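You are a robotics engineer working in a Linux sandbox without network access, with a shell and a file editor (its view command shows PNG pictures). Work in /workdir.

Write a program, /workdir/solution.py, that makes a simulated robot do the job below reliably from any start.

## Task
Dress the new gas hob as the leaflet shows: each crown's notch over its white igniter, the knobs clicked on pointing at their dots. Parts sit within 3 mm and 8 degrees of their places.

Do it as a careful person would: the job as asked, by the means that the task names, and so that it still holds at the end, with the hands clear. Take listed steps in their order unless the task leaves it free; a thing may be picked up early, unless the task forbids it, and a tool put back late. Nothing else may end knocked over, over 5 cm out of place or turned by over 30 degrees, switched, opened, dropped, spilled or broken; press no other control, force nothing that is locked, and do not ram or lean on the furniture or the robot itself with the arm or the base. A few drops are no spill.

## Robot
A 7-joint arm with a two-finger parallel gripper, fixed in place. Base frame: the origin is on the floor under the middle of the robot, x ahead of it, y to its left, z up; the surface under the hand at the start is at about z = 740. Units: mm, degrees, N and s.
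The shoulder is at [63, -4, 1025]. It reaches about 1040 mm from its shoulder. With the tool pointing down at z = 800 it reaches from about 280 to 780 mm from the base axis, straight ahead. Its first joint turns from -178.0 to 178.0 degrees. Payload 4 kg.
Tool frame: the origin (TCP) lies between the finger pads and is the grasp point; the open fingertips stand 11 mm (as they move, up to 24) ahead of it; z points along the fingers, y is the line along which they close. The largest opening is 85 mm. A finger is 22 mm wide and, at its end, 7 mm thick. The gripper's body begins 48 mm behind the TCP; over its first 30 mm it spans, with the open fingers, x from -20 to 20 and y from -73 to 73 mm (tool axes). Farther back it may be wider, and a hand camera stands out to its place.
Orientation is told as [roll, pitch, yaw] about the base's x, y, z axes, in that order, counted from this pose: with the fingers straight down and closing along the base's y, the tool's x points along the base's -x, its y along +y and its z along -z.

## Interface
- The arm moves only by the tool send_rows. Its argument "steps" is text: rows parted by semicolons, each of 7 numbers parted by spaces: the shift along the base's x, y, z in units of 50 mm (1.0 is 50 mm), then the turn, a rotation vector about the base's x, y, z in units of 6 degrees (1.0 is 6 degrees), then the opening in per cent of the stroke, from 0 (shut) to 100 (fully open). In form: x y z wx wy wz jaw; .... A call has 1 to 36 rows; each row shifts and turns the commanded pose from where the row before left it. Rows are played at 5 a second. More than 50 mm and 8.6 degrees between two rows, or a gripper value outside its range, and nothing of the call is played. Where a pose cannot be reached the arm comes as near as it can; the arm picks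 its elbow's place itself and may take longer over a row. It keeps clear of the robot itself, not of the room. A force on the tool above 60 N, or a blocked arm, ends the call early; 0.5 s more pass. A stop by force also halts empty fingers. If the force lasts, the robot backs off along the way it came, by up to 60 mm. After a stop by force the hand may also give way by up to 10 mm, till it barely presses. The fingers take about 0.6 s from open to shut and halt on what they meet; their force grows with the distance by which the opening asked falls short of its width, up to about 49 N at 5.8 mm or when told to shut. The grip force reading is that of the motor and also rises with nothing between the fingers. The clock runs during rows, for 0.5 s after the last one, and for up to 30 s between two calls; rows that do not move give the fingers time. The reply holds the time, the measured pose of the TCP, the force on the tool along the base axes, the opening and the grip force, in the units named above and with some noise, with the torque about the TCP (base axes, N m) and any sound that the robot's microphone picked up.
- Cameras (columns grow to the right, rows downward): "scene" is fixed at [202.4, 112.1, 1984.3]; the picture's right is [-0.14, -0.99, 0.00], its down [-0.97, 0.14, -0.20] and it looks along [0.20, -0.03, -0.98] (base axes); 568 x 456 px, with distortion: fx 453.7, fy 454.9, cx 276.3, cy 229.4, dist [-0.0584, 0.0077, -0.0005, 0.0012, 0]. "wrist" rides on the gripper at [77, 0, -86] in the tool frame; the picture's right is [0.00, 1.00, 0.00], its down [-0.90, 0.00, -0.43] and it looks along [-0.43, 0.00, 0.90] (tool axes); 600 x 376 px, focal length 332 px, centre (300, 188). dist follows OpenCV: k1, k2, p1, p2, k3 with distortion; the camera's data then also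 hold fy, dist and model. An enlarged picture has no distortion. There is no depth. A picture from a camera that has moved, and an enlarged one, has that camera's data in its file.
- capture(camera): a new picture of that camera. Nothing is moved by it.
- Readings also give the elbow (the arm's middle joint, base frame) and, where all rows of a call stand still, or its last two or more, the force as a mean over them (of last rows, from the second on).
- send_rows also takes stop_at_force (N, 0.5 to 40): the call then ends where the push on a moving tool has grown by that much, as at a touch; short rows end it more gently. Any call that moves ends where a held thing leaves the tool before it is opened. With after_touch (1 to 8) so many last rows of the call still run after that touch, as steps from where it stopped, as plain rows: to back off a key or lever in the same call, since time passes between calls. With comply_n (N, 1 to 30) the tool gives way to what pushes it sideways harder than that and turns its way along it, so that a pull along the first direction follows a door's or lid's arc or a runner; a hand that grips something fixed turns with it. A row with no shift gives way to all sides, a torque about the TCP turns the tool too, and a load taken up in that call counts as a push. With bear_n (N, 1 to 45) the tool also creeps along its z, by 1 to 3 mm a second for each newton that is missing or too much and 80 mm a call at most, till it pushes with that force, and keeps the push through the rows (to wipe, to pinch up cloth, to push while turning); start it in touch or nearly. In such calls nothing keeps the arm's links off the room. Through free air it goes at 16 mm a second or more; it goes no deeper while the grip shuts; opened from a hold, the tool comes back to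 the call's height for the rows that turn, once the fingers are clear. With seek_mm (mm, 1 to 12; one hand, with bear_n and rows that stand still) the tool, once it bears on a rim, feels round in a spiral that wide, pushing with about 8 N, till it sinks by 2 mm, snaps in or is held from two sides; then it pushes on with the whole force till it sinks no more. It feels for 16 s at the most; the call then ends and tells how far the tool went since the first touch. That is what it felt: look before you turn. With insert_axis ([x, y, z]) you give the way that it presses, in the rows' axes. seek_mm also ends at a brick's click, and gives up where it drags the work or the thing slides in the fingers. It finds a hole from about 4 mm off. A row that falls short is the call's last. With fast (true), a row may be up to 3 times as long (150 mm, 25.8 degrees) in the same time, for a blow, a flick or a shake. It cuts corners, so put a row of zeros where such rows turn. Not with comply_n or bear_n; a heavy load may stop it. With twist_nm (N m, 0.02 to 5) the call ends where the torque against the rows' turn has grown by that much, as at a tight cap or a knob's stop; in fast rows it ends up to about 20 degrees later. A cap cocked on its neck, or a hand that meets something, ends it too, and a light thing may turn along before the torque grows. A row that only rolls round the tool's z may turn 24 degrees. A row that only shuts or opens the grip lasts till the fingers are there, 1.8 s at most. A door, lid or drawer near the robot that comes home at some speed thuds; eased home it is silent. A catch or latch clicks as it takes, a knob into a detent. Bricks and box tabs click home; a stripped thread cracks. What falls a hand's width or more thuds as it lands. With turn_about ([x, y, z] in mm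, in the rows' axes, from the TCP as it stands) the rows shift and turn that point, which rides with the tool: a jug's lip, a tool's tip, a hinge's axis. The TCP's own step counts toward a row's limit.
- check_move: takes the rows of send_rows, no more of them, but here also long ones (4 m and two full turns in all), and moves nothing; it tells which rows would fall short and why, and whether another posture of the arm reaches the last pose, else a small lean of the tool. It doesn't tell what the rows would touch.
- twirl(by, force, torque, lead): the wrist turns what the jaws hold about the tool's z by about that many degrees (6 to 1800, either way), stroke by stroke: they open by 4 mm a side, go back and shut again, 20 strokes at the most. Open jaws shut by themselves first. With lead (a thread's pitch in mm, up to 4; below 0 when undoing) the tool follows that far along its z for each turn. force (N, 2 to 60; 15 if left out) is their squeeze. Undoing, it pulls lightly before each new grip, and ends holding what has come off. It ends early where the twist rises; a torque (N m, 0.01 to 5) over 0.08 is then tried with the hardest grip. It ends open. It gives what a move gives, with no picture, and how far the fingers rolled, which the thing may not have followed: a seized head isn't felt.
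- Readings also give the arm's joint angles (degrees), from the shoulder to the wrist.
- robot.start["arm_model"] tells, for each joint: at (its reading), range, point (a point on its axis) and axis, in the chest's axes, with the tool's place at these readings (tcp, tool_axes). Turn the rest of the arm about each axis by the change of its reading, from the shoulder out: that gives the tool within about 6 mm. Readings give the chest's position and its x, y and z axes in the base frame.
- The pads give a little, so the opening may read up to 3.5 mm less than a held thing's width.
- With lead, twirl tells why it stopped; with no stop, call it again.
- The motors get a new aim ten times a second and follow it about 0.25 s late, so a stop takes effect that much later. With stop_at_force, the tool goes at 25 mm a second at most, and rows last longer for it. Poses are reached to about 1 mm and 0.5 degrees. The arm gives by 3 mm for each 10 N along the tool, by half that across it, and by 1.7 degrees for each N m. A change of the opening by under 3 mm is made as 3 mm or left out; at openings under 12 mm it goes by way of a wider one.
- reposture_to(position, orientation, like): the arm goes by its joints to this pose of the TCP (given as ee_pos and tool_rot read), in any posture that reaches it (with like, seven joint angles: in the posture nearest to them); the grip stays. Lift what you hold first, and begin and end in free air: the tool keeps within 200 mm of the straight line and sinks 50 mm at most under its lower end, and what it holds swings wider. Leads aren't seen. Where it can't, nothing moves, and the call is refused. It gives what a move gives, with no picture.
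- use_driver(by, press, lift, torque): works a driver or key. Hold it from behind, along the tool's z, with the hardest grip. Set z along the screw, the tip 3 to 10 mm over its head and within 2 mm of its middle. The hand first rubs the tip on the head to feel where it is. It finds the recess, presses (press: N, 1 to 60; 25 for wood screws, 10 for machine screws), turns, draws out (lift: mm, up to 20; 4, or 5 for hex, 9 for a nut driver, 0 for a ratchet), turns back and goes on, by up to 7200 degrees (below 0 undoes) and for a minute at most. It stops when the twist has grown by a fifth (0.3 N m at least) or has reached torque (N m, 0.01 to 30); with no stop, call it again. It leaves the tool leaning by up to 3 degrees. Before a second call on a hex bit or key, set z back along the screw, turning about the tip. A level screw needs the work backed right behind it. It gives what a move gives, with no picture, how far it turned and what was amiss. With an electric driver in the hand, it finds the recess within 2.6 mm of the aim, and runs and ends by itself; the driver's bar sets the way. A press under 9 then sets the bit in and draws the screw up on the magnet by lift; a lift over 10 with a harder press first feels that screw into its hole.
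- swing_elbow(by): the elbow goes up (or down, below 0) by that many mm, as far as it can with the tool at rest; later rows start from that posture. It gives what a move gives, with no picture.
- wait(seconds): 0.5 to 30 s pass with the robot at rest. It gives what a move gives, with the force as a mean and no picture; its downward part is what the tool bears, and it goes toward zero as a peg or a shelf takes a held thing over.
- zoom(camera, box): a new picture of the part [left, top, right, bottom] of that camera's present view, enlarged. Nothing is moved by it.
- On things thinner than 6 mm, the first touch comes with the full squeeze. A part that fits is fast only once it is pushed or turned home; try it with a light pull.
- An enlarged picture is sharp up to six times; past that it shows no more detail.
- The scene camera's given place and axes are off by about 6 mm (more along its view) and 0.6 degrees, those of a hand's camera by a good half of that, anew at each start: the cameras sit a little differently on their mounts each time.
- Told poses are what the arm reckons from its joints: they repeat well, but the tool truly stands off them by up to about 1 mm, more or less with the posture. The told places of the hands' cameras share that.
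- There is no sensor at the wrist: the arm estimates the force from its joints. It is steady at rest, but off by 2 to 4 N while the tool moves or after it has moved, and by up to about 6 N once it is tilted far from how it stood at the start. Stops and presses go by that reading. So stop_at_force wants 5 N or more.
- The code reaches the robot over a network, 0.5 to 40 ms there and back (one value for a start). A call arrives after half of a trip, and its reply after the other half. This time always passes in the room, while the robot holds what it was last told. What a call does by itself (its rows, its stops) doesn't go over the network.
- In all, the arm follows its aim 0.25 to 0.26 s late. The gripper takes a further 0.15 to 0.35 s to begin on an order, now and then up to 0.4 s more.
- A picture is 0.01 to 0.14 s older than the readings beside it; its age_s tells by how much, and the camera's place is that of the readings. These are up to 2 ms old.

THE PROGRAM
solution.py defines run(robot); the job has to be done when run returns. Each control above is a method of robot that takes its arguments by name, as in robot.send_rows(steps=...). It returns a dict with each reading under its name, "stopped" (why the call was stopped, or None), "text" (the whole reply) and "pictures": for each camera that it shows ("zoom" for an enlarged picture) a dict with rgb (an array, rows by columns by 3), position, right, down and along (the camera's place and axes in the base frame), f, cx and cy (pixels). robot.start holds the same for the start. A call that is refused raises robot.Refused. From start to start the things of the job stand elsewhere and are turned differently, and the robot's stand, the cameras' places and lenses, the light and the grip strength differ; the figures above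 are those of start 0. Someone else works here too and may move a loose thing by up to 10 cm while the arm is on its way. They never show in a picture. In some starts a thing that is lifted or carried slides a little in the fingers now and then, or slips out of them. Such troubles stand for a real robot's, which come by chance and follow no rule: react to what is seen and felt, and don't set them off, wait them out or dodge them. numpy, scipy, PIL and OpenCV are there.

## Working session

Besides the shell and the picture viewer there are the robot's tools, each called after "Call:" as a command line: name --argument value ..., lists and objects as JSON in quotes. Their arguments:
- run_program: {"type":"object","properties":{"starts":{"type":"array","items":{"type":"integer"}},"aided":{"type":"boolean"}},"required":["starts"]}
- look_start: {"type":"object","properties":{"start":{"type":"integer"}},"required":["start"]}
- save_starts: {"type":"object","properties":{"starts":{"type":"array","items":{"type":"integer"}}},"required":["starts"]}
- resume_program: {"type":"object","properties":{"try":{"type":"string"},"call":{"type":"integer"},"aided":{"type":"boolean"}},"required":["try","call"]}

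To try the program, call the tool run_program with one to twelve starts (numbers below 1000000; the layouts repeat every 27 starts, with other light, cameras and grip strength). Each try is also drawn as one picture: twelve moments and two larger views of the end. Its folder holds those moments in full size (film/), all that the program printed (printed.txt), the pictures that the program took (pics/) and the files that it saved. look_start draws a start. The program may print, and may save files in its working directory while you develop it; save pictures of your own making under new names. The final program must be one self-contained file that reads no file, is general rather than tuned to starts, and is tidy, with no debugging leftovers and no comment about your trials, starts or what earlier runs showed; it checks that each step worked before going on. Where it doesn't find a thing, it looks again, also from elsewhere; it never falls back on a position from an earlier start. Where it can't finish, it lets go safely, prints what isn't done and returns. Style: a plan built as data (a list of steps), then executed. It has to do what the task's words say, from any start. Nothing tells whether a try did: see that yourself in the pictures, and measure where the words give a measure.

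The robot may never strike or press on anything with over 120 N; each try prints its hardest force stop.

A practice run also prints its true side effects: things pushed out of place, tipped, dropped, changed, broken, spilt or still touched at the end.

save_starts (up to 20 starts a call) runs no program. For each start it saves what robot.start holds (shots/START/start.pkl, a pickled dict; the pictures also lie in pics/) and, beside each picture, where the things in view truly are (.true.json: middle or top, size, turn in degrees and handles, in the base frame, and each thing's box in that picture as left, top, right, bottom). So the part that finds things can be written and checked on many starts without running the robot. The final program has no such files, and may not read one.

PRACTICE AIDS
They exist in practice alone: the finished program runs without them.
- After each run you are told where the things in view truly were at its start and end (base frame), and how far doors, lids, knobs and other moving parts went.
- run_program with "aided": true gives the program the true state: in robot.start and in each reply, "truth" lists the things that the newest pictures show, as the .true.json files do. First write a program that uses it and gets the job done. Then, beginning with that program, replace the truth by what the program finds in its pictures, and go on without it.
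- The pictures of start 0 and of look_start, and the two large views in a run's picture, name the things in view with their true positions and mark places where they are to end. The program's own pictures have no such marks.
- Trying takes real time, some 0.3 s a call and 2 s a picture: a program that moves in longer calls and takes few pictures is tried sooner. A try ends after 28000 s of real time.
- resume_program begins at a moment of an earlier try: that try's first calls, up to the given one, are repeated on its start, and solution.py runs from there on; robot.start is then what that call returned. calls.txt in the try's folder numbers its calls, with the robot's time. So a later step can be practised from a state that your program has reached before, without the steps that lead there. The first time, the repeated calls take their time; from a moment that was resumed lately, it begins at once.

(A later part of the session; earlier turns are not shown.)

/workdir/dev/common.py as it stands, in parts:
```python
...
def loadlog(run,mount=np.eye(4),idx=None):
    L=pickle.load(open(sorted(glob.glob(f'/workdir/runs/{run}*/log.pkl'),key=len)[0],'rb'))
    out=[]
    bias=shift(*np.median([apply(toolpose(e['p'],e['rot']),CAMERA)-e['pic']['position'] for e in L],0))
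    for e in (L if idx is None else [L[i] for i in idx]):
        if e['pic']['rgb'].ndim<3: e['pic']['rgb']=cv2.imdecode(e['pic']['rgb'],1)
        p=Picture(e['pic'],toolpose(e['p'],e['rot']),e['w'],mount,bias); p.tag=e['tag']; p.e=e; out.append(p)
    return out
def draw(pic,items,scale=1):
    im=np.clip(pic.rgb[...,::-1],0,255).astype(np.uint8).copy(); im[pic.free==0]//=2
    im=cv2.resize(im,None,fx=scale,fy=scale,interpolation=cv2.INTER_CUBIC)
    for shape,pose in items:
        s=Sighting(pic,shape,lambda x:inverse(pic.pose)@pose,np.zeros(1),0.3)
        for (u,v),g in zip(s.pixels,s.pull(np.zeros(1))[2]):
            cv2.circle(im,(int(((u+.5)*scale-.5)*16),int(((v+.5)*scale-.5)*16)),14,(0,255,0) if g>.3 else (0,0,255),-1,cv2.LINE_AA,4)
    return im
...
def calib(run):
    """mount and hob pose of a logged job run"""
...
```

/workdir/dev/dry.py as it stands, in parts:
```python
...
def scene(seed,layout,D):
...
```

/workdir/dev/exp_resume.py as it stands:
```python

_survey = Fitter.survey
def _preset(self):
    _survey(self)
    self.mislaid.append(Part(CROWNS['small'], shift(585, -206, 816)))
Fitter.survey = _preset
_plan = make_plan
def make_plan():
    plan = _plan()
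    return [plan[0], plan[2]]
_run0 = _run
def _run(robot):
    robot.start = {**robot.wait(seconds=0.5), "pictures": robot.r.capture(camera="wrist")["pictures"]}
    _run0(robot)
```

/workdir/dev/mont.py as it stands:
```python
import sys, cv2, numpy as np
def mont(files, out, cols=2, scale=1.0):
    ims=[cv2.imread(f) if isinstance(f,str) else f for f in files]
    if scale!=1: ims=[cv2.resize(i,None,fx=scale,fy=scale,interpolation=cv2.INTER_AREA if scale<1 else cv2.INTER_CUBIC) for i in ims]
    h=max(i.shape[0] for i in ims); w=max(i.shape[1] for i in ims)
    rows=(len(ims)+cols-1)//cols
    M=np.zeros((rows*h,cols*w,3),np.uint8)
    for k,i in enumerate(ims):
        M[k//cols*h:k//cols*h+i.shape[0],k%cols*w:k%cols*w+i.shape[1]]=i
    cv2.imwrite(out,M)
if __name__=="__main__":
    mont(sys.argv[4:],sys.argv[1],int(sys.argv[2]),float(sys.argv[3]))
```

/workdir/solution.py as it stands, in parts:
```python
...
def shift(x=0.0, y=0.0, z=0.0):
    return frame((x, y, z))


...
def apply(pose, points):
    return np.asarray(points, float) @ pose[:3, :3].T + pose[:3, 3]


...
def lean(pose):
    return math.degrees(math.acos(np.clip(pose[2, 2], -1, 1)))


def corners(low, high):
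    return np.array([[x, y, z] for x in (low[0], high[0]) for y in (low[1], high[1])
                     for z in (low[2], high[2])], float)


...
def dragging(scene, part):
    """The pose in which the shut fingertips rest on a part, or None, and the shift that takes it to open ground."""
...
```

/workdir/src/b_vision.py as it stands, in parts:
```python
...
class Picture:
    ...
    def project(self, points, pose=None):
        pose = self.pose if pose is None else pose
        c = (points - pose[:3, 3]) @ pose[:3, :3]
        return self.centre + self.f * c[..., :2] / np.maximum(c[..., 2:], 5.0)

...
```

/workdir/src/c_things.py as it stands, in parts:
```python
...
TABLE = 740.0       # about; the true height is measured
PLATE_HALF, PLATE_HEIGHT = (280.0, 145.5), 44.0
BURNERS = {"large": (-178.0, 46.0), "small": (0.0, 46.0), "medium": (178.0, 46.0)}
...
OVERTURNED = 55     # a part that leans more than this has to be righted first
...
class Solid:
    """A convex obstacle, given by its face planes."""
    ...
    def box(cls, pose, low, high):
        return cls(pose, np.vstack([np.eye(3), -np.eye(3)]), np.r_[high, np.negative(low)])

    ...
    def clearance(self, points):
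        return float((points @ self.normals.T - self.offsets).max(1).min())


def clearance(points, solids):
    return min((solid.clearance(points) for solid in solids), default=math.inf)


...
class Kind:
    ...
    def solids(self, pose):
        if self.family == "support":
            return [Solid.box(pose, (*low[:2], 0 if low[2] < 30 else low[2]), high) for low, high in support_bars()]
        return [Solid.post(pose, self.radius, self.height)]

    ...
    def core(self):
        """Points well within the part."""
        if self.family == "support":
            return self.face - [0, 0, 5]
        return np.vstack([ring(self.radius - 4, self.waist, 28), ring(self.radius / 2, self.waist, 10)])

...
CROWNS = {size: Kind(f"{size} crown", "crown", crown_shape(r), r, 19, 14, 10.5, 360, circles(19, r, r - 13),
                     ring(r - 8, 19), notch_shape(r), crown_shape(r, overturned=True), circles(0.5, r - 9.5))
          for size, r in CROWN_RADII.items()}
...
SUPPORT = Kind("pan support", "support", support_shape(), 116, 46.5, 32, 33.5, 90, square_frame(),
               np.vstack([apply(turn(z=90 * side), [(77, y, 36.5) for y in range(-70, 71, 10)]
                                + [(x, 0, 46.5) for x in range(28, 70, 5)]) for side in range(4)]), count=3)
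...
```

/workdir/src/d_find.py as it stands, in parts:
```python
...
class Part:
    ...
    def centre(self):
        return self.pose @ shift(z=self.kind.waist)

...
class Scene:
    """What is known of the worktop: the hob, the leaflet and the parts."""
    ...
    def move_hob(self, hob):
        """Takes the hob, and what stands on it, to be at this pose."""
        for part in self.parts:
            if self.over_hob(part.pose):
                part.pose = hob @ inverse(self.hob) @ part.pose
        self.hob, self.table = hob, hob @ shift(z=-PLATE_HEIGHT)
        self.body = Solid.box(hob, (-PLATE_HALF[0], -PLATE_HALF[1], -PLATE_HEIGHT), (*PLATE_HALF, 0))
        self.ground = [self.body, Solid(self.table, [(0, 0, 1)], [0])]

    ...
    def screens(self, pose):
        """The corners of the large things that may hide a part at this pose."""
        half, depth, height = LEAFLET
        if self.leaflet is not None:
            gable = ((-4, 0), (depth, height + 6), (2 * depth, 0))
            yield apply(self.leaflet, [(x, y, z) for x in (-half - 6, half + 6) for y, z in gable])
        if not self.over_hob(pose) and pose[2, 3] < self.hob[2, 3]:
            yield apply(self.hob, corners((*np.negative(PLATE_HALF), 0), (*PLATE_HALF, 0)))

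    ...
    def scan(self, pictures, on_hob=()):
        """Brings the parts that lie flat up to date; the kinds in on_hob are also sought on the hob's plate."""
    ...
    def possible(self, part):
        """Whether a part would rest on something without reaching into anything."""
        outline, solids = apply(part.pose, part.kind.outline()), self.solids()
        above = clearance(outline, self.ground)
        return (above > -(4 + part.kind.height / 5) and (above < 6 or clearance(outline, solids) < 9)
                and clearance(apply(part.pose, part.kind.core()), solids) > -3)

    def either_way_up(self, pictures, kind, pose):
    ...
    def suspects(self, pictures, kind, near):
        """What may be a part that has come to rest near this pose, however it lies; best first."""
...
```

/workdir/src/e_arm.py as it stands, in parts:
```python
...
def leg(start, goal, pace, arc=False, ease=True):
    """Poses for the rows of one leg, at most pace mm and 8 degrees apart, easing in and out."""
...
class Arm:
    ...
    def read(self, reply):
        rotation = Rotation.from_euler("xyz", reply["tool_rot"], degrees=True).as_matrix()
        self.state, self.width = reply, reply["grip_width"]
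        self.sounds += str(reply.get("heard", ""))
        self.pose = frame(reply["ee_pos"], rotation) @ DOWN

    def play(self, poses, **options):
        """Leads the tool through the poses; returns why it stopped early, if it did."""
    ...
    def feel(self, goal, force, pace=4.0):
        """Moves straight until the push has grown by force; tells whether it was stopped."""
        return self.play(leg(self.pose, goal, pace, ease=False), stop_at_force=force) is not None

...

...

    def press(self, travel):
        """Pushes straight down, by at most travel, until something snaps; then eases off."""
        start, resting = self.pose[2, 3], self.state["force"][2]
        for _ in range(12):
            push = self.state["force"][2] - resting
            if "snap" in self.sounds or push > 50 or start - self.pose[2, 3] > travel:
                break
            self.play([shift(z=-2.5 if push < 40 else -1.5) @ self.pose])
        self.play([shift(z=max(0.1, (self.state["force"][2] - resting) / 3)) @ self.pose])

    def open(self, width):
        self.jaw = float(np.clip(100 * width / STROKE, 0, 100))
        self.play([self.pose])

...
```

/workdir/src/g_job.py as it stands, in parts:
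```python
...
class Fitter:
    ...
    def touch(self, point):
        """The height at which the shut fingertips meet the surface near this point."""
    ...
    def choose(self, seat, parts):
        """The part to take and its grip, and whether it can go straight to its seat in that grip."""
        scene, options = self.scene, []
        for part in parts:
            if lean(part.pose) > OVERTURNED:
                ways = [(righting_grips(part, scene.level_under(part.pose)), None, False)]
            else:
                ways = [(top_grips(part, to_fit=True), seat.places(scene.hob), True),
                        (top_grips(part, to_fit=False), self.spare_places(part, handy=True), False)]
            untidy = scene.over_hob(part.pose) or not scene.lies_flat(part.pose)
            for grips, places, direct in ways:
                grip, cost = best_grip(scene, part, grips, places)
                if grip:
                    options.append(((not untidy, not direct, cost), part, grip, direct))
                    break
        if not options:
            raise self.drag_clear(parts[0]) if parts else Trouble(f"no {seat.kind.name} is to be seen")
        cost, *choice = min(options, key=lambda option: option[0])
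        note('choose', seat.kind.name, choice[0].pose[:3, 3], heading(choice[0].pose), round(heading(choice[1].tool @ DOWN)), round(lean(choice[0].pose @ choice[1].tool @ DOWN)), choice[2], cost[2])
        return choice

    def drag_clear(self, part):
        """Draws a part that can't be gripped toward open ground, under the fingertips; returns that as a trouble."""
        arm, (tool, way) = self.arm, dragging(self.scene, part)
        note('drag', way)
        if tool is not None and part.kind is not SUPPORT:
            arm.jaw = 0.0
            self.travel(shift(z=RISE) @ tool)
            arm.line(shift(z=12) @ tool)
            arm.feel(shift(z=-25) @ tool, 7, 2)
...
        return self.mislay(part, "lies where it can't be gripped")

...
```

```bash
cd /workdir; grep '   # [a-zA-Z]' runs/023_start11/trace.txt | cut -c1-150; grep -A7 '# drag' runs/023_start11/trace.txt | cut -c1-170
```

```text
   # hob [490.12, 29.14, 783.9] -89.97 touch 783.9 mount [4.36, -0.76, -3.0] 0.57
   # parts 13 leaflet True
   # suspect small crown [591.12, -267.63, 762.66] 90.65 0.41
   # traced small crown [591.23, -267.92, 761.31] 0.45 90.23 0.58
   # drag [-0.0, -30.0, 0.0]
   # TROUBLE the small crown lies where it can't be gripped
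   # suspect small crown [587.6, -266.3, 760.67] 91.52 0.52
   # traced small crown [587.5, -266.68, 761.85] 0.97 90.53 0.58
   # drag [-0.0, -30.0, 0.0]
   # TROUBLE the small crown lies where it can't be gripped
   # suspect small crown [587.2, -266.29, 761.29] 91.33 0.51
   # traced small crown [587.21, -266.67, 761.13] -1.61 90.56 0.57
   # drag [-0.0, -30.0, 0.0]
   # TROUBLE the small crown lies where it can't be gripped
   # suspect small crown [587.4, -266.55, 761.01] 90.81 0.51
   # traced small crown [587.29, -266.61, 760.98] -4.14 90.55 0.57
   # drag [-0.0, -30.0, 0.0]
   # TROUBLE the small crown lies where it can't be gripped
   # suspect small crown [592.79, -268.15, 762.05] 90.6 0.5
   # traced small crown [592.8, -268.38, 762.22] -6.28 90.44 0.57
   # drag [-0.0, -30.0, 0.0]
   # TROUBLE the small crown lies where it can't be gripped
   # suspect small crown [597.67, -269.41, 760.58] 91.35 0.49
   # traced small crown [597.71, -269.69, 760.81] -5.25 90.44 0.55
   # choose small crown [601.82, -256.3, 760.92] -5.25 -102 58 False 164.03
   # choose small crown [601.82, -256.3, 760.92] -5.25 -102 58 False 164.03
   # gripped 43.7 [[0.38, -0.75, -0.45], [-0.02, -0.38, 0.23]]
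   # aside ([401.0, -179.0, 795.0], 30, 2)
   # suspect small crown [406.0, -181.37, 797.53] 2.82 1.07
   # traced small crown [405.8, -181.4, 797.65] 42.64 0.44 1.14
   # choose small crown [405.8, -181.3, 783.9] 42.64 -100 0 True 47.35
   # choose small crown [405.95, -181.42, 783.9] 44.0 120 0 True 47.46
   # pick sight [405.96, -181.36, 783.91] 42.89 0.79
   # gripped 43.7 [[0.16, -0.16, -0.07], [0.07, -0.12, -0.21]]
   # lowered 0.65 0.16 0.35 1.07 [0.2, -0.8, 2.5] 
   # PLACED small crown 0.51 0.47 0.6 0.0 0.81 
   # drag [-0.0, -30.0, 0.0]
40 220.7 send 13  [590.9, -267.4, 871.4] [-0.2, 0.2, 164.9] F [1.8, -0.1, 0.9] w 0.0 q [-16, 48, 22, 68, -18, 67, 24]  
41 222.2 send 5  [591.1, -267.8, 819.0] [-0.2, 0.2, 164.9] F [1.3, -0.4, 1.0] w 0.0 q [-16, 52, 23, 71, -21, 61, 26]  
42 224.7 send 19 {'stop_at_force': 7} [591.8, -268.5, 807.5] [0.3, 0.4, 164.9] F [-0.1, -0.2, 2.3] w 0.0 q [-16, 53, 22, 72, -21, 59, 26] stopped in row 10: the force on 
43 227.2 send 10 {'stop_at_force': 12} [592.0, -298.4, 807.7] [0.0, -0.1, 164.9] F [0.5, 0.3, -0.1] w 0.0 q [-19, 54, 22, 67, -20, 62, 27]  
   # TROUBLE the small crown lies where it can't be gripped
44 228.9 send 6  [591.7, -298.5, 847.5] [0.1, -0.1, 164.9] F [0.3, -0.5, 0.6] w 0.0 q [-19, 52, 23, 65, -19, 67, 26]  
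45 232.5 send 15  [586.8, -276.7, 950.7] [0.0, 10.2, 69.7] F [2.6, -1.0, -0.7] w 84.7 q [0, 49, 52, 63, -28, 79, -66]  
--
   # drag [-0.0, -30.0, 0.0]
64 297.3 send 11  [586.5, -265.4, 871.9] [0.1, 0.2, 179.9] F [1.0, -0.7, 0.3] w 0.0 q [-18, 47, 19, 70, -15, 66, 37]  
65 298.8 send 5  [587.5, -266.8, 819.7] [0.0, 0.1, 179.9] F [1.4, 0.3, 0.8] w 0.0 q [-18, 51, 18, 72, -16, 60, 38]  
66 301.2 send 19 {'stop_at_force': 7} [588.4, -267.1, 807.3] [0.0, 0.0, -180.0] F [-0.2, -0.3, 1.9] w 0.0 q [-18, 52, 19, 72, -17, 59, 39] stopped in row 10: the force on
67 303.8 send 10 {'stop_at_force': 12} [588.0, -296.9, 807.6] [-0.1, 0.0, 180.0] F [0.3, 0.4, 0.7] w 0.0 q [-21, 54, 18, 68, -17, 61, 40]  
   # TROUBLE the small crown lies where it can't be gripped
68 305.5 send 6  [587.9, -296.9, 847.3] [0.0, 0.0, 180.0] F [1.0, -0.7, 0.0] w 0.0 q [-21, 51, 19, 66, -16, 65, 40]  
69 309.5 send 17  [583.2, -276.2, 949.7] [0.0, 9.8, 69.6] F [0.6, 0.2, 0.5] w 85.1 q [0, 49, 52, 64, -27, 79, -66]  
--
   # drag [-0.0, -30.0, 0.0]
88 372.4 send 13  [587.7, -266.6, 871.4] [-0.1, 0.3, 165.1] F [1.7, 0.2, -0.3] w 0.0 q [-16, 47, 22, 69, -18, 66, 24]  
89 373.9 send 5  [586.9, -266.1, 818.5] [-0.1, 0.3, 165.2] F [1.1, 0.1, 1.1] w 0.0 q [-16, 51, 22, 73, -20, 60, 26]  
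90 376.4 send 19 {'stop_at_force': 7} [587.8, -266.3, 807.3] [0.2, 0.1, 164.7] F [0.2, 0.4, 0.8] w 0.0 q [-16, 52, 22, 73, -20, 59, 25] stopped in row 10: the force on th
91 378.9 send 10 {'stop_at_force': 12} [586.9, -296.1, 806.9] [0.2, 0.1, 164.7] F [1.4, 1.5, 0.8] w 0.0 q [-19, 54, 22, 69, -20, 61, 27]  
   # TROUBLE the small crown lies where it can't be gripped
92 380.7 send 6  [586.7, -296.6, 847.5] [0.2, 0.1, 164.7] F [-0.2, -0.7, -0.5] w 0.0 q [-19, 51, 22, 67, -19, 65, 26]  
93 384.2 send 15  [583.6, -275.9, 950.2] [-0.1, 9.6, 69.7] F [0.5, -0.5, -0.3] w 84.7 q [0, 48, 51, 64, -27, 79, -66]  
--
   # drag [-0.0, -30.0, 0.0]
112 447.2 send 13  [586.3, -266.4, 870.5] [-0.2, 0.5, 165.1] F [0.7, -0.7, 2.1] w 0.0 q [-16, 47, 23, 70, -19, 66, 25]  
113 448.7 send 5  [587.9, -266.8, 817.9] [0.1, 0.1, 165.2] F [1.3, -0.9, 2.7] w 0.0 q [-16, 51, 22, 72, -20, 60, 25]  
114 451.3 send 19 {'stop_at_force': 7} [587.7, -267.1, 807.3] [0.0, 0.2, 165.2] F [0.5, -0.9, 0.2] w 0.0 q [-16, 52, 22, 73, -20, 59, 26] stopped in row 10: the force on 
115 453.8 send 10 {'stop_at_force': 12} [587.4, -297.0, 806.9] [0.0, 0.1, 165.2] F [0.5, 0.4, 0.5] w 0.0 q [-19, 54, 22, 69, -20, 61, 27]  
   # TROUBLE the small crown lies where it can't be gripped
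116 455.6 send 6  [588.2, -296.7, 846.9] [0.0, 0.2, 165.2] F [-0.4, -0.7, 0.0] w 0.0 q [-19, 51, 22, 67, -19, 65, 26]  
117 459.4 send 16  [582.2, -275.9, 950.2] [-0.2, 9.5, 69.0] F [1.3, 0.3, -0.9] w 84.7 q [0, 48, 51, 64, -27, 78, -67]  
--
   # drag [-0.0, -30.0, 0.0]
136 523.9 send 13  [592.5, -266.9, 871.5] [-0.1, 0.0, 164.9] F [1.1, -1.2, 1.2] w 0.0 q [-17, 48, 20, 68, -16, 67, 22]  
137 525.5 send 5  [592.6, -268.7, 819.7] [-0.1, 0.0, 164.9] F [1.4, -0.6, 0.4] w 0.0 q [-18, 52, 19, 70, -17, 61, 23]  
138 528.0 send 19 {'stop_at_force': 7} [593.8, -268.9, 807.7] [0.0, 0.1, 164.9] F [1.2, 0.3, 1.8] w 0.0 q [-17, 53, 20, 71, -19, 60, 24] stopped in row 10: the force on t
139 530.5 send 10 {'stop_at_force': 12} [593.6, -299.1, 807.2] [-0.1, 0.0, 164.9] F [0.8, 0.1, 1.4] w 0.0 q [-20, 54, 20, 67, -19, 62, 26]  
   # TROUBLE the small crown lies where it can't be gripped
140 532.2 send 6  [593.3, -298.2, 847.5] [0.0, 0.1, 164.9] F [1.6, 0.7, -1.2] w 0.0 q [-20, 52, 21, 65, -18, 66, 25]  
141 535.8 send 15  [588.2, -278.3, 950.8] [-0.1, 9.9, 69.9] F [0.6, -0.4, -0.5] w 85.1 q [-1, 49, 50, 62, -26, 79, -67]  
```

```bash
cd /workdir; python - <<'E'
def sub(f,a,b):
    s=open(f).read(); assert s.count(a)==1,(f,a,s.count(a)); open(f,'w').write(s.replace(a,b))
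sub('src/g_job.py',"            arm.feel(shift(*way) @ arm.pose, 12, 3)\n","            arm.wipe(way)\n")
sub('src/e_arm.py','''    def press(self, travel):''','''    def wipe(self, way):
        """Shifts by this vector while bearing lightly on what the fingertips touch."""
        self.play([self.pose] * 3 + leg(self.pose, shift(*way) @ self.pose, 3, ease=False), bear_n=8)

    def press(self, travel):''')
E
cat src/*.py dev/hook.py dev/exp_resume.py > solution.py
```

```text
(no output)
```

Call:
resume_program --try "020_start11" --call 58 --aided true

```text
start 11: the program ran to its end; ended at 492 s after 141 calls; force stops 0; side effects: none; picture: runs/024_start11/film.png
truly, at the start (base frame, mm): large burner crown middle [443.0, -316.0, 749.0], turned -85.0 degrees; small burner crown middle [563.0, -341.0, 749.0], turned -179.0 degrees; medium burner crown middle [332.0, -305.0, 749.0], turned 143.0 degrees; large burner cap middle [575.0, -448.0, 747.0], turned -145.0 degrees; small burner cap middle [400.0, -398.0, 747.0], turned 144.0 degrees; medium burner cap middle [360.0, -519.0, 747.0], turned 21.0 degrees; brass knob bezel middle [683.0, 60.0, 744.0], turned -82.0 degrees; brass knob bezel middle [686.0, -19.0, 744.0], turned -115.0 degrees; brass knob bezel middle [697.0, -123.0, 744.0], turned 136.0 degrees; pan support middle [466.0, 456.0, 763.0], turned -20.0 degrees; pan support middle [766.0, 449.0, 763.0], turned 40.0 degrees; pan support middle [770.0, 204.0, 763.0], turned 12.0 degrees; hob knob middle [716.0, -238.0, 752.0], turned -166.0 degrees; hob knob middle [631.0, -359.0, 752.0], turned -57.0 degrees; hob knob middle [687.0, -526.0, 752.0], turned 139.0 degrees
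truly, at the end (base frame, mm): large burner crown middle [537.0, 208.0, 794.0], turned -90.0 degrees; small burner crown middle [537.0, 29.0, 794.0], turned -90.0 degrees; medium burner crown middle [332.0, -305.0, 749.0], turned 143.0 degrees; large burner cap middle [575.0, -448.0, 747.0], turned -145.0 degrees; small burner cap middle [400.0, -398.0, 747.0], turned 144.0 degrees; medium burner cap middle [360.0, -519.0, 747.0], turned 21.0 degrees; brass knob bezel middle [683.0, 60.0, 744.0], turned -82.0 degrees; brass knob bezel middle [686.0, -19.0, 744.0], turned -115.0 degrees; brass knob bezel middle [697.0, -123.0, 744.0], turned 136.0 degrees; pan support middle [466.0, 456.0, 763.0], turned -20.0 degrees; pan support middle [766.0, 449.0, 763.0], turned 40.0 degrees; pan support middle [770.0, 204.0, 763.0], turned 12.0 degrees; hob knob middle [716.0, -238.0, 752.0], turned -166.0 degrees; hob knob middle [631.0, -359.0, 752.0], turned -57.0 degrees; hob knob middle [687.0, -526.0, 752.0], turned 139.0 degrees; gas hob middle [491.0, 30.0, 772.0], turned -90.0 degrees
the small crown lies where it can't be gripped; trying again
the small crown lies where it can't be gripped; trying again
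The hob is dressed.
```

```bash
cd /workdir; d=$(ls -d runs/*_start11 | tail -1); echo $d; grep '   # [a-zA-Z]' $d/trace.txt | cut -c1-150; grep -A5 '# drag' $d/trace.txt | cut -c1-190 | head -14
```

```text
runs/024_start11
   # hob [490.16, 29.14, 784.11] -89.96 touch 784.1 mount [4.4, -0.78, -3.21] 0.57
   # parts 13 leaflet True
   # suspect small crown [591.29, -267.5, 762.68] 91.38 0.41
   # traced small crown [591.22, -267.94, 761.53] 0.4 90.3 0.58
   # drag [-0.0, -30.0, 0.0]
   # TROUBLE the small crown lies where it can't be gripped
   # search small crown
   # choose small crown [588.63, -265.86, 740.11] -18.0 -70 0 True 86.22
   # drag [-0.0, -30.0, 0.0]
   # TROUBLE the small crown lies where it can't be gripped
   # suspect small crown [590.64, -334.81, 745.52] 178.12 1.01
   # traced small crown [590.45, -335.04, 744.9] -20.96 179.58 1.17
   # choose small crown [590.54, -335.08, 758.9] -20.96 154 58 False 397.68
   # choose small crown [590.54, -335.08, 758.9] -20.96 154 58 False 394.11
   # gripped 43.7 [[-0.18, 0.49, 0.05], [0.24, 0.16, -0.23]]
   # aside ([399.0, -187.0, 803.0], 60, 62)
   # suspect small crown [402.39, -201.77, 797.93] 3.61 1.06
   # traced small crown [402.31, -201.9, 798.12] -12.2 0.79 1.17
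   # choose small crown [402.13, -201.83, 784.11] -12.2 -110 0 True 43.01
   # choose small crown [402.51, -202.15, 784.11] -12.0 -120 0 True 43.02
   # pick sight [402.73, -201.81, 784.14] -11.72 0.84
   # gripped 43.7 [[-0.57, 0.19, -0.24], [-0.42, -0.02, 0.18]]
   # lowered 0.51 -0.23 0.43 0.47 [-1.4, -1.6, 12.3] 
   # PLACED small crown 0.57 -0.05 0.37 0.03 0.8 
   # drag [-0.0, -30.0, 0.0]
40 217.9 send 13  [591.5, -267.5, 870.4] [-0.1, 0.1, 164.9] F [0.2, -1.8, 2.0] w 0.0 q [-16, 48, 22, 68, -18, 67, 23]  
41 219.4 send 5  [590.7, -267.9, 819.0] [-0.1, 0.1, 164.9] F [0.3, 1.2, 1.5] w 0.0 q [-16, 52, 22, 71, -20, 61, 25]  
42 222.2 send 19 {'stop_at_force': 7} [591.9, -268.8, 807.5] [0.0, 0.5, 164.9] F [1.8, 0.7, 1.1] w 0.0 q [-16, 52, 22, 72, -20, 59, 25] stopped in row 11: the force on the tool changed by as
43 225.3 send 13 {'bear_n': 8} [591.1, -298.6, 799.4] [0.2, -0.3, 165.0] F [0.9, 0.3, 1.2] w 0.0 q [-19, 55, 22, 68, -20, 61, 27]  
   # TROUBLE the small crown lies where it can't be gripped
--
   # drag [-0.0, -30.0, 0.0]
63 300.5 send 12  [588.7, -265.0, 846.6] [0.0, 0.3, 90.0] F [1.1, -0.7, 1.7] w 0.0 q [-9, 52, 36, 71, -30, 66, -44]  
64 302.0 send 5  [588.8, -265.1, 794.3] [0.0, -0.1, 89.7] F [1.2, 0.1, 2.2] w 0.0 q [-10, 56, 34, 73, -32, 61, -42]  
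65 306.5 send 19 {'stop_at_force': 7} [588.6, -265.1, 764.0] [0.0, -0.1, 90.2] F [-1.2, -0.8, 1.8] w 0.0 q [-10, 58, 34, 74, -34, 58, -40] stopped in row 19: the force on the tool changed by
66 309.7 send 13 {'bear_n': 8} [591.4, -291.7, 764.1] [-0.3, -0.2, 90.4] F [0.5, 5.2, 7.7] w 0.0 q [-13, 60, 34, 70, -34, 60, -39]  
   # TROUBLE the small crown lies where it can't be gripped
```

```bash
cd /workdir; sed -n '/^43 /,/^72 /p' runs/024_start11/trace.txt | grep -v send | cut -c1-150; cd dev; python - <<'E'
from common import *
L=pickle.load(open('../runs/024_start11/log.pkl','rb'))
for i,e in enumerate(L[:40]): print(i,e['tag'],[ (t['centre'],t['tilt'],t['yaw']) for t in e['truth'] or [] if t['name']=='small burner crown'],end=' ; ')
E
```

```text
   # TROUBLE the small crown lies where it can't be gripped
46 233.6 repo 1  [587.3, -277.2, 952.0] [0.2, 10.3, 69.5] F [1.5, 0.4, 0.4] w 85.1 q [-22, 43, 2, 61, 9, 76, -90]  
47 capture 16
49 capture 17
51 243.2 repo 1  [608.3, -232.3, 950.2] [-0.2, 10.3, -120.4] F [0.8, 0.2, 0.4] w 85.1 q [-28, 43, 0, 61, -11, 76, 91]  
52 capture 18
   # search small crown
54 capture 19
56 capture 20
58 capture 21
60 capture 22
   # choose small crown [588.63, -265.86, 740.11] -18.0 -70 0 True 86.22
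62 capture 23
   # drag [-0.0, -30.0, 0.0]
   # TROUBLE the small crown lies where it can't be gripped
69 316.2 repo 1  [580.8, -287.8, 950.5] [-0.2, 9.9, 68.4] F [-0.2, -0.6, -0.4] w 85.1 q [-23, 43, 2, 62, 9, 75, -89]  
70 capture 24
72 capture 25
0 4 [([592.0, -263.0, 762.0], 90, 162.0)] ; 1 6 [([592.0, -263.0, 762.0], 90, 162.0)] ; 2 8 [([592.0, -263.0, 762.0], 90, 162.0)] ; 3 10 [([592.0, -263.0, 762.0], 90, 162.0)] ; 4 12 [([592.0, -263.0, 762.0], 90, 162.0)] ; 5 14 [([592.0, -263.0, 762.0], 90, 162.0)] ; 6 16 [([592.0, -263.0, 762.0], 90, 162.0)] ; 7 23 [([592.0, -263.0, 762.0], 90, 162.0)] ; 8 25 [([592.0, -263.0, 762.0], 90, 162.0)] ; 9 28 [([592.0, -263.0, 762.0], 90, 162.0)] ; 10 31 [([592.0, -263.0, 762.0], 90, 162.0)] ; 11 32 [([592.0, -263.0, 762.0], 90, 162.0)] ; 12 34 [([592.0, -263.0, 762.0], 90, 162.0)] ; 13 35 [([592.0, -263.0, 762.0], 90, 162.0)] ; 14 38 [([592.0, -263.0, 762.0], 90, 162.0)] ; 15 39 [([592.0, -263.0, 762.0], 90, 162.0)] ; 16 47 [([589.0, -265.0, 750.0], 180, 133.0)] ; 17 49 [([589.0, -265.0, 750.0], 180, 133.0)] ; 18 52 [([589.0, -265.0, 750.0], 180, 133.0)] ; 19 54 [([589.0, -265.0, 750.0], 180, 133.0)] ; 20 56 [([589.0, -265.0, 750.0], 180, 133.0)] ; 21 58 [([589.0, -265.0, 750.0], 180, 133.0)] ; 22 60 [([589.0, -265.0, 750.0], 180, 133.0)] ; 23 62 [([589.0, -265.0, 750.0], 180, 133.0)] ; 24 70 [] ; 25 72 [] ; 26 75 [] ; 27 78 [] ; 28 79 [] ; 29 81 [] ; 30 82 [] ; 31 85 [] ; 32 86 [] ; 33 88 [] ; 34 100 [([402.0, -201.0, 793.0], 0, -12.0)] ; 35 102 [([402.0, -201.0, 793.0], 0, -12.0)] ; 36 104 [([402.0, -201.0, 793.0], 0, -12.0)] ; 37 106 [([402.0, -201.0, 793.0], 0, -12.0)] ; 38 107 [([402.0, -201.0, 793.0], 0, -12.0)] ; 39 109 [([402.0, -201.0, 793.0], 0, -12.0)] ; 
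```

```bash
cd /workdir/dev; cat > m23.py <<'E'
from common import *
hob,m=calib('024_start11'); P=loadlog('024_start11',m,idx=[11,13,15,16,17,18,23,21])
ims=[]
for p in P:
    k=1 if p.f>500 else 4
    u,v=(p.project(np.array([590,-263,755.]))*k).astype(int); im=draw(p,[],k); im=cv2.copyMakeBorder(im,190,190,190,190,0)
    ims.append(im[v:v+380,u:u+380])
mont(ims,'a.png',4,0.8)
E
python m23.py; python - <<'E'
import json,glob
for f in glob.glob('/workdir/shots/0/pics/*scene.true.json'):
    d=json.load(open(f)); print([t for t in (d if isinstance(d,list) else d['things']) if t['name']=='gas hob'])
E
```

```text
[{'name': 'gas hob', 'centre': [441.0, 80.0, 772.0], 'size': [560.0, 291.0, 65.0], 'yaw': -90.0, 'tilt': 0, 'foot_top_z': [740.0, 805.0], 'box': [178, 166, 394, 299]}]
```

View /workdir/dev/a.png

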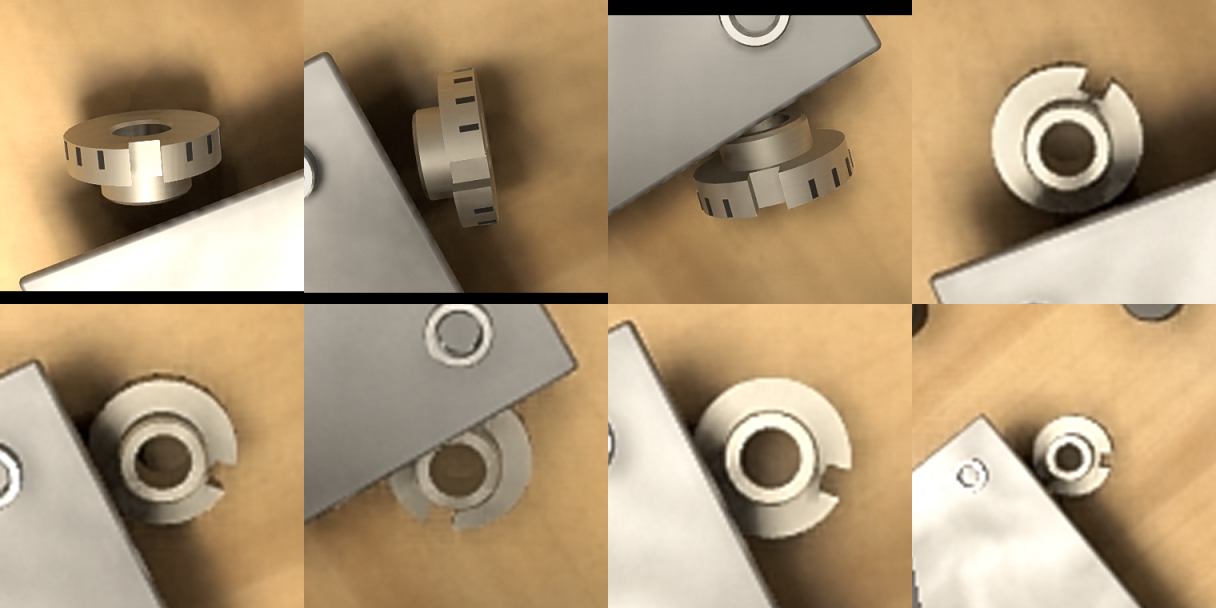

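```bash
cd /workdir; python - <<'E'
def sub(f,a,b):
    s=open(f).read(); assert s.count(a)==1,(f,a,s.count(a)); open(f,'w').write(s.replace(a,b))
sub('src/c_things.py',"PLATE_HALF, PLATE_HEIGHT = (280.0, 145.5), 44.0","PLATE_HALF, PLATE_HEIGHT, OVERHANG = np.array([280.0, 145.5]), 44.0, 18.0")
f='src/d_find.py'
sub(f,'''        self.body = Solid.box(hob, (-PLATE_HALF[0], -PLATE_HALF[1], -PLATE_HEIGHT), (*PLATE_HALF, 0))
''','''        self.body, self.tub = (Solid.box(hob, (*-half, -PLATE_HEIGHT), (*half, 0))
                               for half in (PLATE_HALF, PLATE_HALF - OVERHANG))
''')
sub(f,"corners((*np.negative(PLATE_HALF), 0), (*PLATE_HALF, 0))","corners((*-PLATE_HALF, 0), (*PLATE_HALF, 0))")
sub(f,'''        outline, solids = apply(part.pose, part.kind.outline()), self.solids()
        above = clearance(outline, self.ground)
        return (above > -(4 + part.kind.height / 5) and (above < 6 or clearance(outline, solids) < 9)
                and clearance(apply(part.pose, part.kind.core()), solids) > -3)
''','''        outline, things = apply(part.pose, part.kind.outline()), self.solids(on_hob=True)
        return (clearance(outline, [self.tub, self.ground[1]]) > -(4 + part.kind.height / 5)
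                and clearance(outline, things + self.ground) < 8
                and clearance(apply(part.pose, part.kind.core()), things) > -3)

    def tucked_under(self, part):
        """Whether a part reaches under the rim of the hob's plate."""
        outline = apply(part.pose, part.kind.outline())
        low = outline[outline[:, 2] < self.hob[2, 3] - 12]
        return part.kind is not SUPPORT and len(low) > 0 and self.body.clearance(low) < -0.5
''')
f='src/g_job.py'
sub(f,'''        for part in parts:
            if lean(part.pose) > OVERTURNED:''','''        for part in itertools.filterfalse(scene.tucked_under, parts):
            if lean(part.pose) > OVERTURNED:''')
E
cat src/*.py dev/hook.py dev/exp_inject.py > solution.py; python -c "import solution"; cd dev; python - <<'E'
from common import *
hob,m=calib('024_start11'); W=loadlog('024_start11',m,idx=[1,2,3]); P=loadlog('024_start11',m,idx=[16,17,18])
S=Scene(hob,W); S.scan(W); kind=CROWNS['small']
for q in S.suspects(P,kind,shift(590,-260,760)): print(q.centre[:3,3],lean(q.pose),q.belief,S.tucked_under(q),dragging(S,q)[1])
E
```

```text
[ 588.74 -265.3   745.18] 179.04461491082577 1.0181795307536745 True [ -0. -30.   0.]
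```

Call:
run_program --starts '[29,31,37]' --aided true

```text
start 29: the program ran to its end; ended at 2144 s after 1036 calls; force stops 0; side effects: none; picture: runs/025_start29/film.png
truly, at the start (base frame, mm): large burner crown middle [420.0, -434.0, 749.0], turned 179.0 degrees; small burner crown middle [502.0, -451.0, 749.0], turned -169.0 degrees; medium burner crown middle [419.0, -350.0, 749.0], turned 99.0 degrees; large burner cap middle [379.0, -584.0, 747.0], turned 18.0 degrees; small burner cap middle [580.0, -571.0, 747.0], turned -51.0 degrees; medium burner cap middle [660.0, -563.0, 747.0], turned -85.0 degrees; brass knob bezel middle [664.0, 63.0, 744.0], turned 155.0 degrees; brass knob bezel middle [667.0, -164.0, 744.0], turned -74.0 degrees; brass knob bezel middle [634.0, -41.0, 744.0], turned 80.0 degrees; pan support middle [416.0, 517.0, 763.0], turned 1.0 degrees; pan support middle [703.0, 435.0, 763.0], turned -36.0 degrees; pan support middle [700.0, 200.0, 763.0], turned 6.0 degrees; hob knob middle [578.0, -347.0, 752.0], turned -136.0 degrees; hob knob middle [518.0, -367.0, 752.0], turned -2.0 degrees; hob knob middle [657.0, -415.0, 752.0], turned -49.0 degrees; gas hob middle [440.0, -20.0, 772.0], turned -90.0 degrees
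truly, at the end (base frame, mm): large burner crown middle [487.0, 158.0, 794.0], turned -90.0 degrees; medium burner crown middle [487.0, -199.0, 794.0], turned -90.0 degrees; large burner cap middle [487.0, 159.0, 805.0], turned 108.0 degrees; small burner cap middle [486.0, -20.0, 805.0], turned 73.0 degrees; medium burner cap middle [487.0, -199.0, 805.0], turned -11.0 degrees; brass knob bezel middle [340.0, -105.0, 788.0], turned 80.0 degrees; brass knob bezel middle [340.0, -20.0, 788.0], turned -90.0 degrees; brass knob bezel middle [340.0, 65.0, 788.0], turned 96.0 degrees; pan support middle [487.0, -20.0, 807.0], turned -90.0 degrees; pan support middle [487.0, -198.0, 807.0], turned -90.0 degrees; pan support middle [486.0, 158.0, 807.0], turned 0.0 degrees; hob knob middle [340.0, 65.0, 805.0], turned -90.0 degrees; hob knob middle [340.0, -105.0, 805.0], turned -91.0 degrees; hob knob middle [340.0, -20.0, 805.0], turned -92.0 degrees; gas hob middle [441.0, -20.0, 772.0], turned -90.0 degrees
the large crown slipped out of the fingers; trying again
the small crown slipped out of the fingers; trying again
the medium crown slipped out of the fingers; trying again
the small cap slipped out of the fingers; trying again
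the arm was stopped on its way (it fell short); trying again
the medium cap slipped out of the fingers; trying again
the medium cap is no longer where it was; trying again
the medium cap slipped out of the fingers; trying again
the medium cap slipped out of the fingers; trying again
the medium cap lies where it can't be gripped; trying again
the bezel slipped out of the fingers; trying again
the knob slipped out of the fingers; trying again
the knob slipped out of the fingers; trying again
the pan support slipped out of the fingers; trying again
the pan support slipped out of the fingers; trying again
the pan support slipped out of the fingers; trying again
The hob is dressed.

start 31: the program ran to its end; ended at 1809 s after 897 calls; force stops 0; side effects: none; picture: runs/025_start31/film.png
truly, at the start (base frame, mm): large burner crown middle [117.0, -505.0, 749.0], turned 129.0 degrees; small burner crown middle [149.0, -596.0, 749.0], turned 95.0 degrees; medium burner crown middle [-4.0, -427.0, 749.0], turned 109.0 degrees; large burner cap middle [16.0, -542.0, 747.0], turned 139.0 degrees; small burner cap middle [-70.0, -494.0, 747.0], turned -15.0 degrees; medium burner cap middle [52.0, -674.0, 747.0], turned 47.0 degrees; brass knob bezel middle [493.0, -510.0, 744.0], turned -140.0 degrees; brass knob bezel middle [523.0, -411.0, 744.0], turned -34.0 degrees; brass knob bezel middle [427.0, -467.0, 744.0], turned -34.0 degrees; pan support middle [630.0, 104.0, 763.0], turned 36.0 degrees; pan support middle [865.0, -64.0, 763.0], turned -30.0 degrees; pan support middle [756.0, -368.0, 763.0], turned 151.0 degrees; hob knob middle [353.0, -570.0, 752.0], turned -174.0 degrees; hob knob middle [313.0, -623.0, 752.0], turned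 66.0 degrees; hob knob middle [192.0, -692.0, 752.0], turned 34.0 degrees; gas hob middle [368.0, -255.0, 772.0], turned -135.0 degrees
truly, at the end (base frame, mm): large burner crown middle [526.0, -162.0, 794.0], turned -135.0 degrees; small burner crown middle [401.0, -288.0, 794.0], turned -135.0 degrees; medium burner crown middle [275.0, -414.0, 794.0], turned -135.0 degrees; large burner cap middle [527.0, -161.0, 805.0], turned -164.0 degrees; small burner cap middle [401.0, -287.0, 805.0], turned 59.0 degrees; medium burner cap middle [274.0, -413.0, 805.0], turned 58.0 degrees; brass knob bezel middle [237.0, -244.0, 788.0], turned -111.0 degrees; brass knob bezel middle [357.0, -124.0, 788.0], turned -26.0 degrees; brass knob bezel middle [298.0, -184.0, 788.0], turned -122.0 degrees; pan support middle [527.0, -161.0, 807.0], turned -135.0 degrees; pan support middle [275.0, -414.0, 807.0], turned -45.0 degrees; pan support middle [401.0, -288.0, 807.0], turned 135.0 degrees; hob knob middle [237.0, -244.0, 805.0], turned -135.0 degrees; hob knob middle [357.0, -124.0, 805.0], turned -135.0 degrees; hob knob middle [297.0, -184.0, 805.0], turned -135.0 degrees; gas hob middle [368.0, -255.0, 772.0], turned -135.0 degrees
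the large crown slipped out of the fingers; trying again
the small crown slipped out of the fingers; trying again
the medium crown wasn't between the fingers; trying again
the medium crown slipped out of the fingers; trying again
the large cap slipped out of the fingers; trying again
the small cap slipped out of the fingers; trying again
the medium cap slipped out of the fingers; trying again
the bezel slipped out of the fingers; trying again
the bezel slipped out of the fingers; trying again
the bezel slipped out of the fingers; trying again
the knob slipped out of the fingers; trying again
the knob lies where it can't be gripped; trying again
the pan support slipped out of the fingers; trying again
the pan support slipped out of the fingers; trying again
The hob is dressed.

start 37: the program ran to its end; ended at 10213 s after 2574 calls; force stops 0; side effects: none; picture: runs/025_start37/film.png
truly, at the start (base frame, mm): large burner crown middle [429.0, -174.0, 749.0], turned -27.0 degrees; small burner crown middle [603.0, -188.0, 749.0], turned 15.0 degrees; medium burner crown middle [307.0, -210.0, 749.0], turned 103.0 degrees; large burner cap middle [790.0, -327.0, 747.0], turned 59.0 degrees; small burner cap middle [525.0, -397.0, 747.0], turned 113.0 degrees; medium burner cap middle [427.0, -272.0, 747.0], turned 158.0 degrees; brass knob bezel middle [680.0, 206.0, 744.0], turned 110.0 degrees; brass knob bezel middle [690.0, 70.0, 744.0], turned 174.0 degrees; brass knob bezel middle [620.0, -276.0, 744.0], turned -7.0 degrees; pan support middle [388.0, 608.0, 763.0], turned 159.0 degrees; pan support middle [649.0, 621.0, 763.0], turned -156.0 degrees; pan support middle [716.0, 367.0, 763.0], turned -89.0 degrees; hob knob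 middle [700.0, -58.0, 752.0], turned 117.0 degrees; hob knob middle [688.0, -240.0, 752.0], turned -125.0 degrees; hob knob middle [534.0, -185.0, 752.0], turned 109.0 degrees
truly, at the end (base frame, mm): large burner crown middle [487.0, 359.0, 794.0], turned -90.0 degrees; medium burner crown middle [487.0, 1.0, 794.0], turned -90.0 degrees; large burner cap middle [487.0, 359.0, 805.0], turned 143.0 degrees; small burner cap middle [487.0, 180.0, 805.0], turned -158.0 degrees; medium burner cap middle [487.0, 1.0, 805.0], turned -172.0 degrees; brass knob bezel middle [341.0, 180.0, 788.0], turned 126.0 degrees; brass knob bezel middle [340.0, 95.0, 788.0], turned 140.0 degrees; brass knob bezel middle [340.0, 265.0, 788.0], turned 77.0 degrees; pan support middle [487.0, 358.0, 807.0], turned 90.0 degrees; pan support middle [392.0, 610.0, 763.0], turned -113.0 degrees; pan support middle [486.0, 179.0, 807.0], turned -90.0 degrees; hob knob middle [340.0, 95.0, 805.0], turned -90.0 degrees; hob knob middle [340.0, 265.0, 805.0], turned -90.0 degrees; hob knob middle [340.0, 180.0, 805.0], turned -90.0 degrees; gas hob middle [441.0, 180.0, 772.0], turned -90.0 degrees
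the large crown slipped out of the fingers; trying again
the small crown slipped out of the fingers; trying again
the medium crown slipped out of the fingers; trying again
the large cap slipped out of the fingers; trying again
the small cap wasn't between the fingers; trying again
the bezel slipped out of the fingers; trying again
the bezel slipped out of the fingers; trying again
the bezel slipped out of the fingers; trying again
the knob slipped out of the fingers; trying again
the pan support slipped out of the fingers; trying again
the pan support slipped out of the fingers; trying again
the arm was stopped on its way (it fell short); trying again
the arm was stopped on its way (it fell short); trying again
the arm was stopped on its way (it fell short); trying again
the arm was stopped on its way (it fell short); trying again
the arm was stopped on its way (it fell short); trying again
the arm was stopped on its way (it fell short); trying again
the arm was stopped on its way (it fell short); trying again
Stopped: a step hasn't worked in 8 attempts. Not done:
- stand a pan support over the small burner
- stand a pan support over the medium burner
- check the finished hob
```

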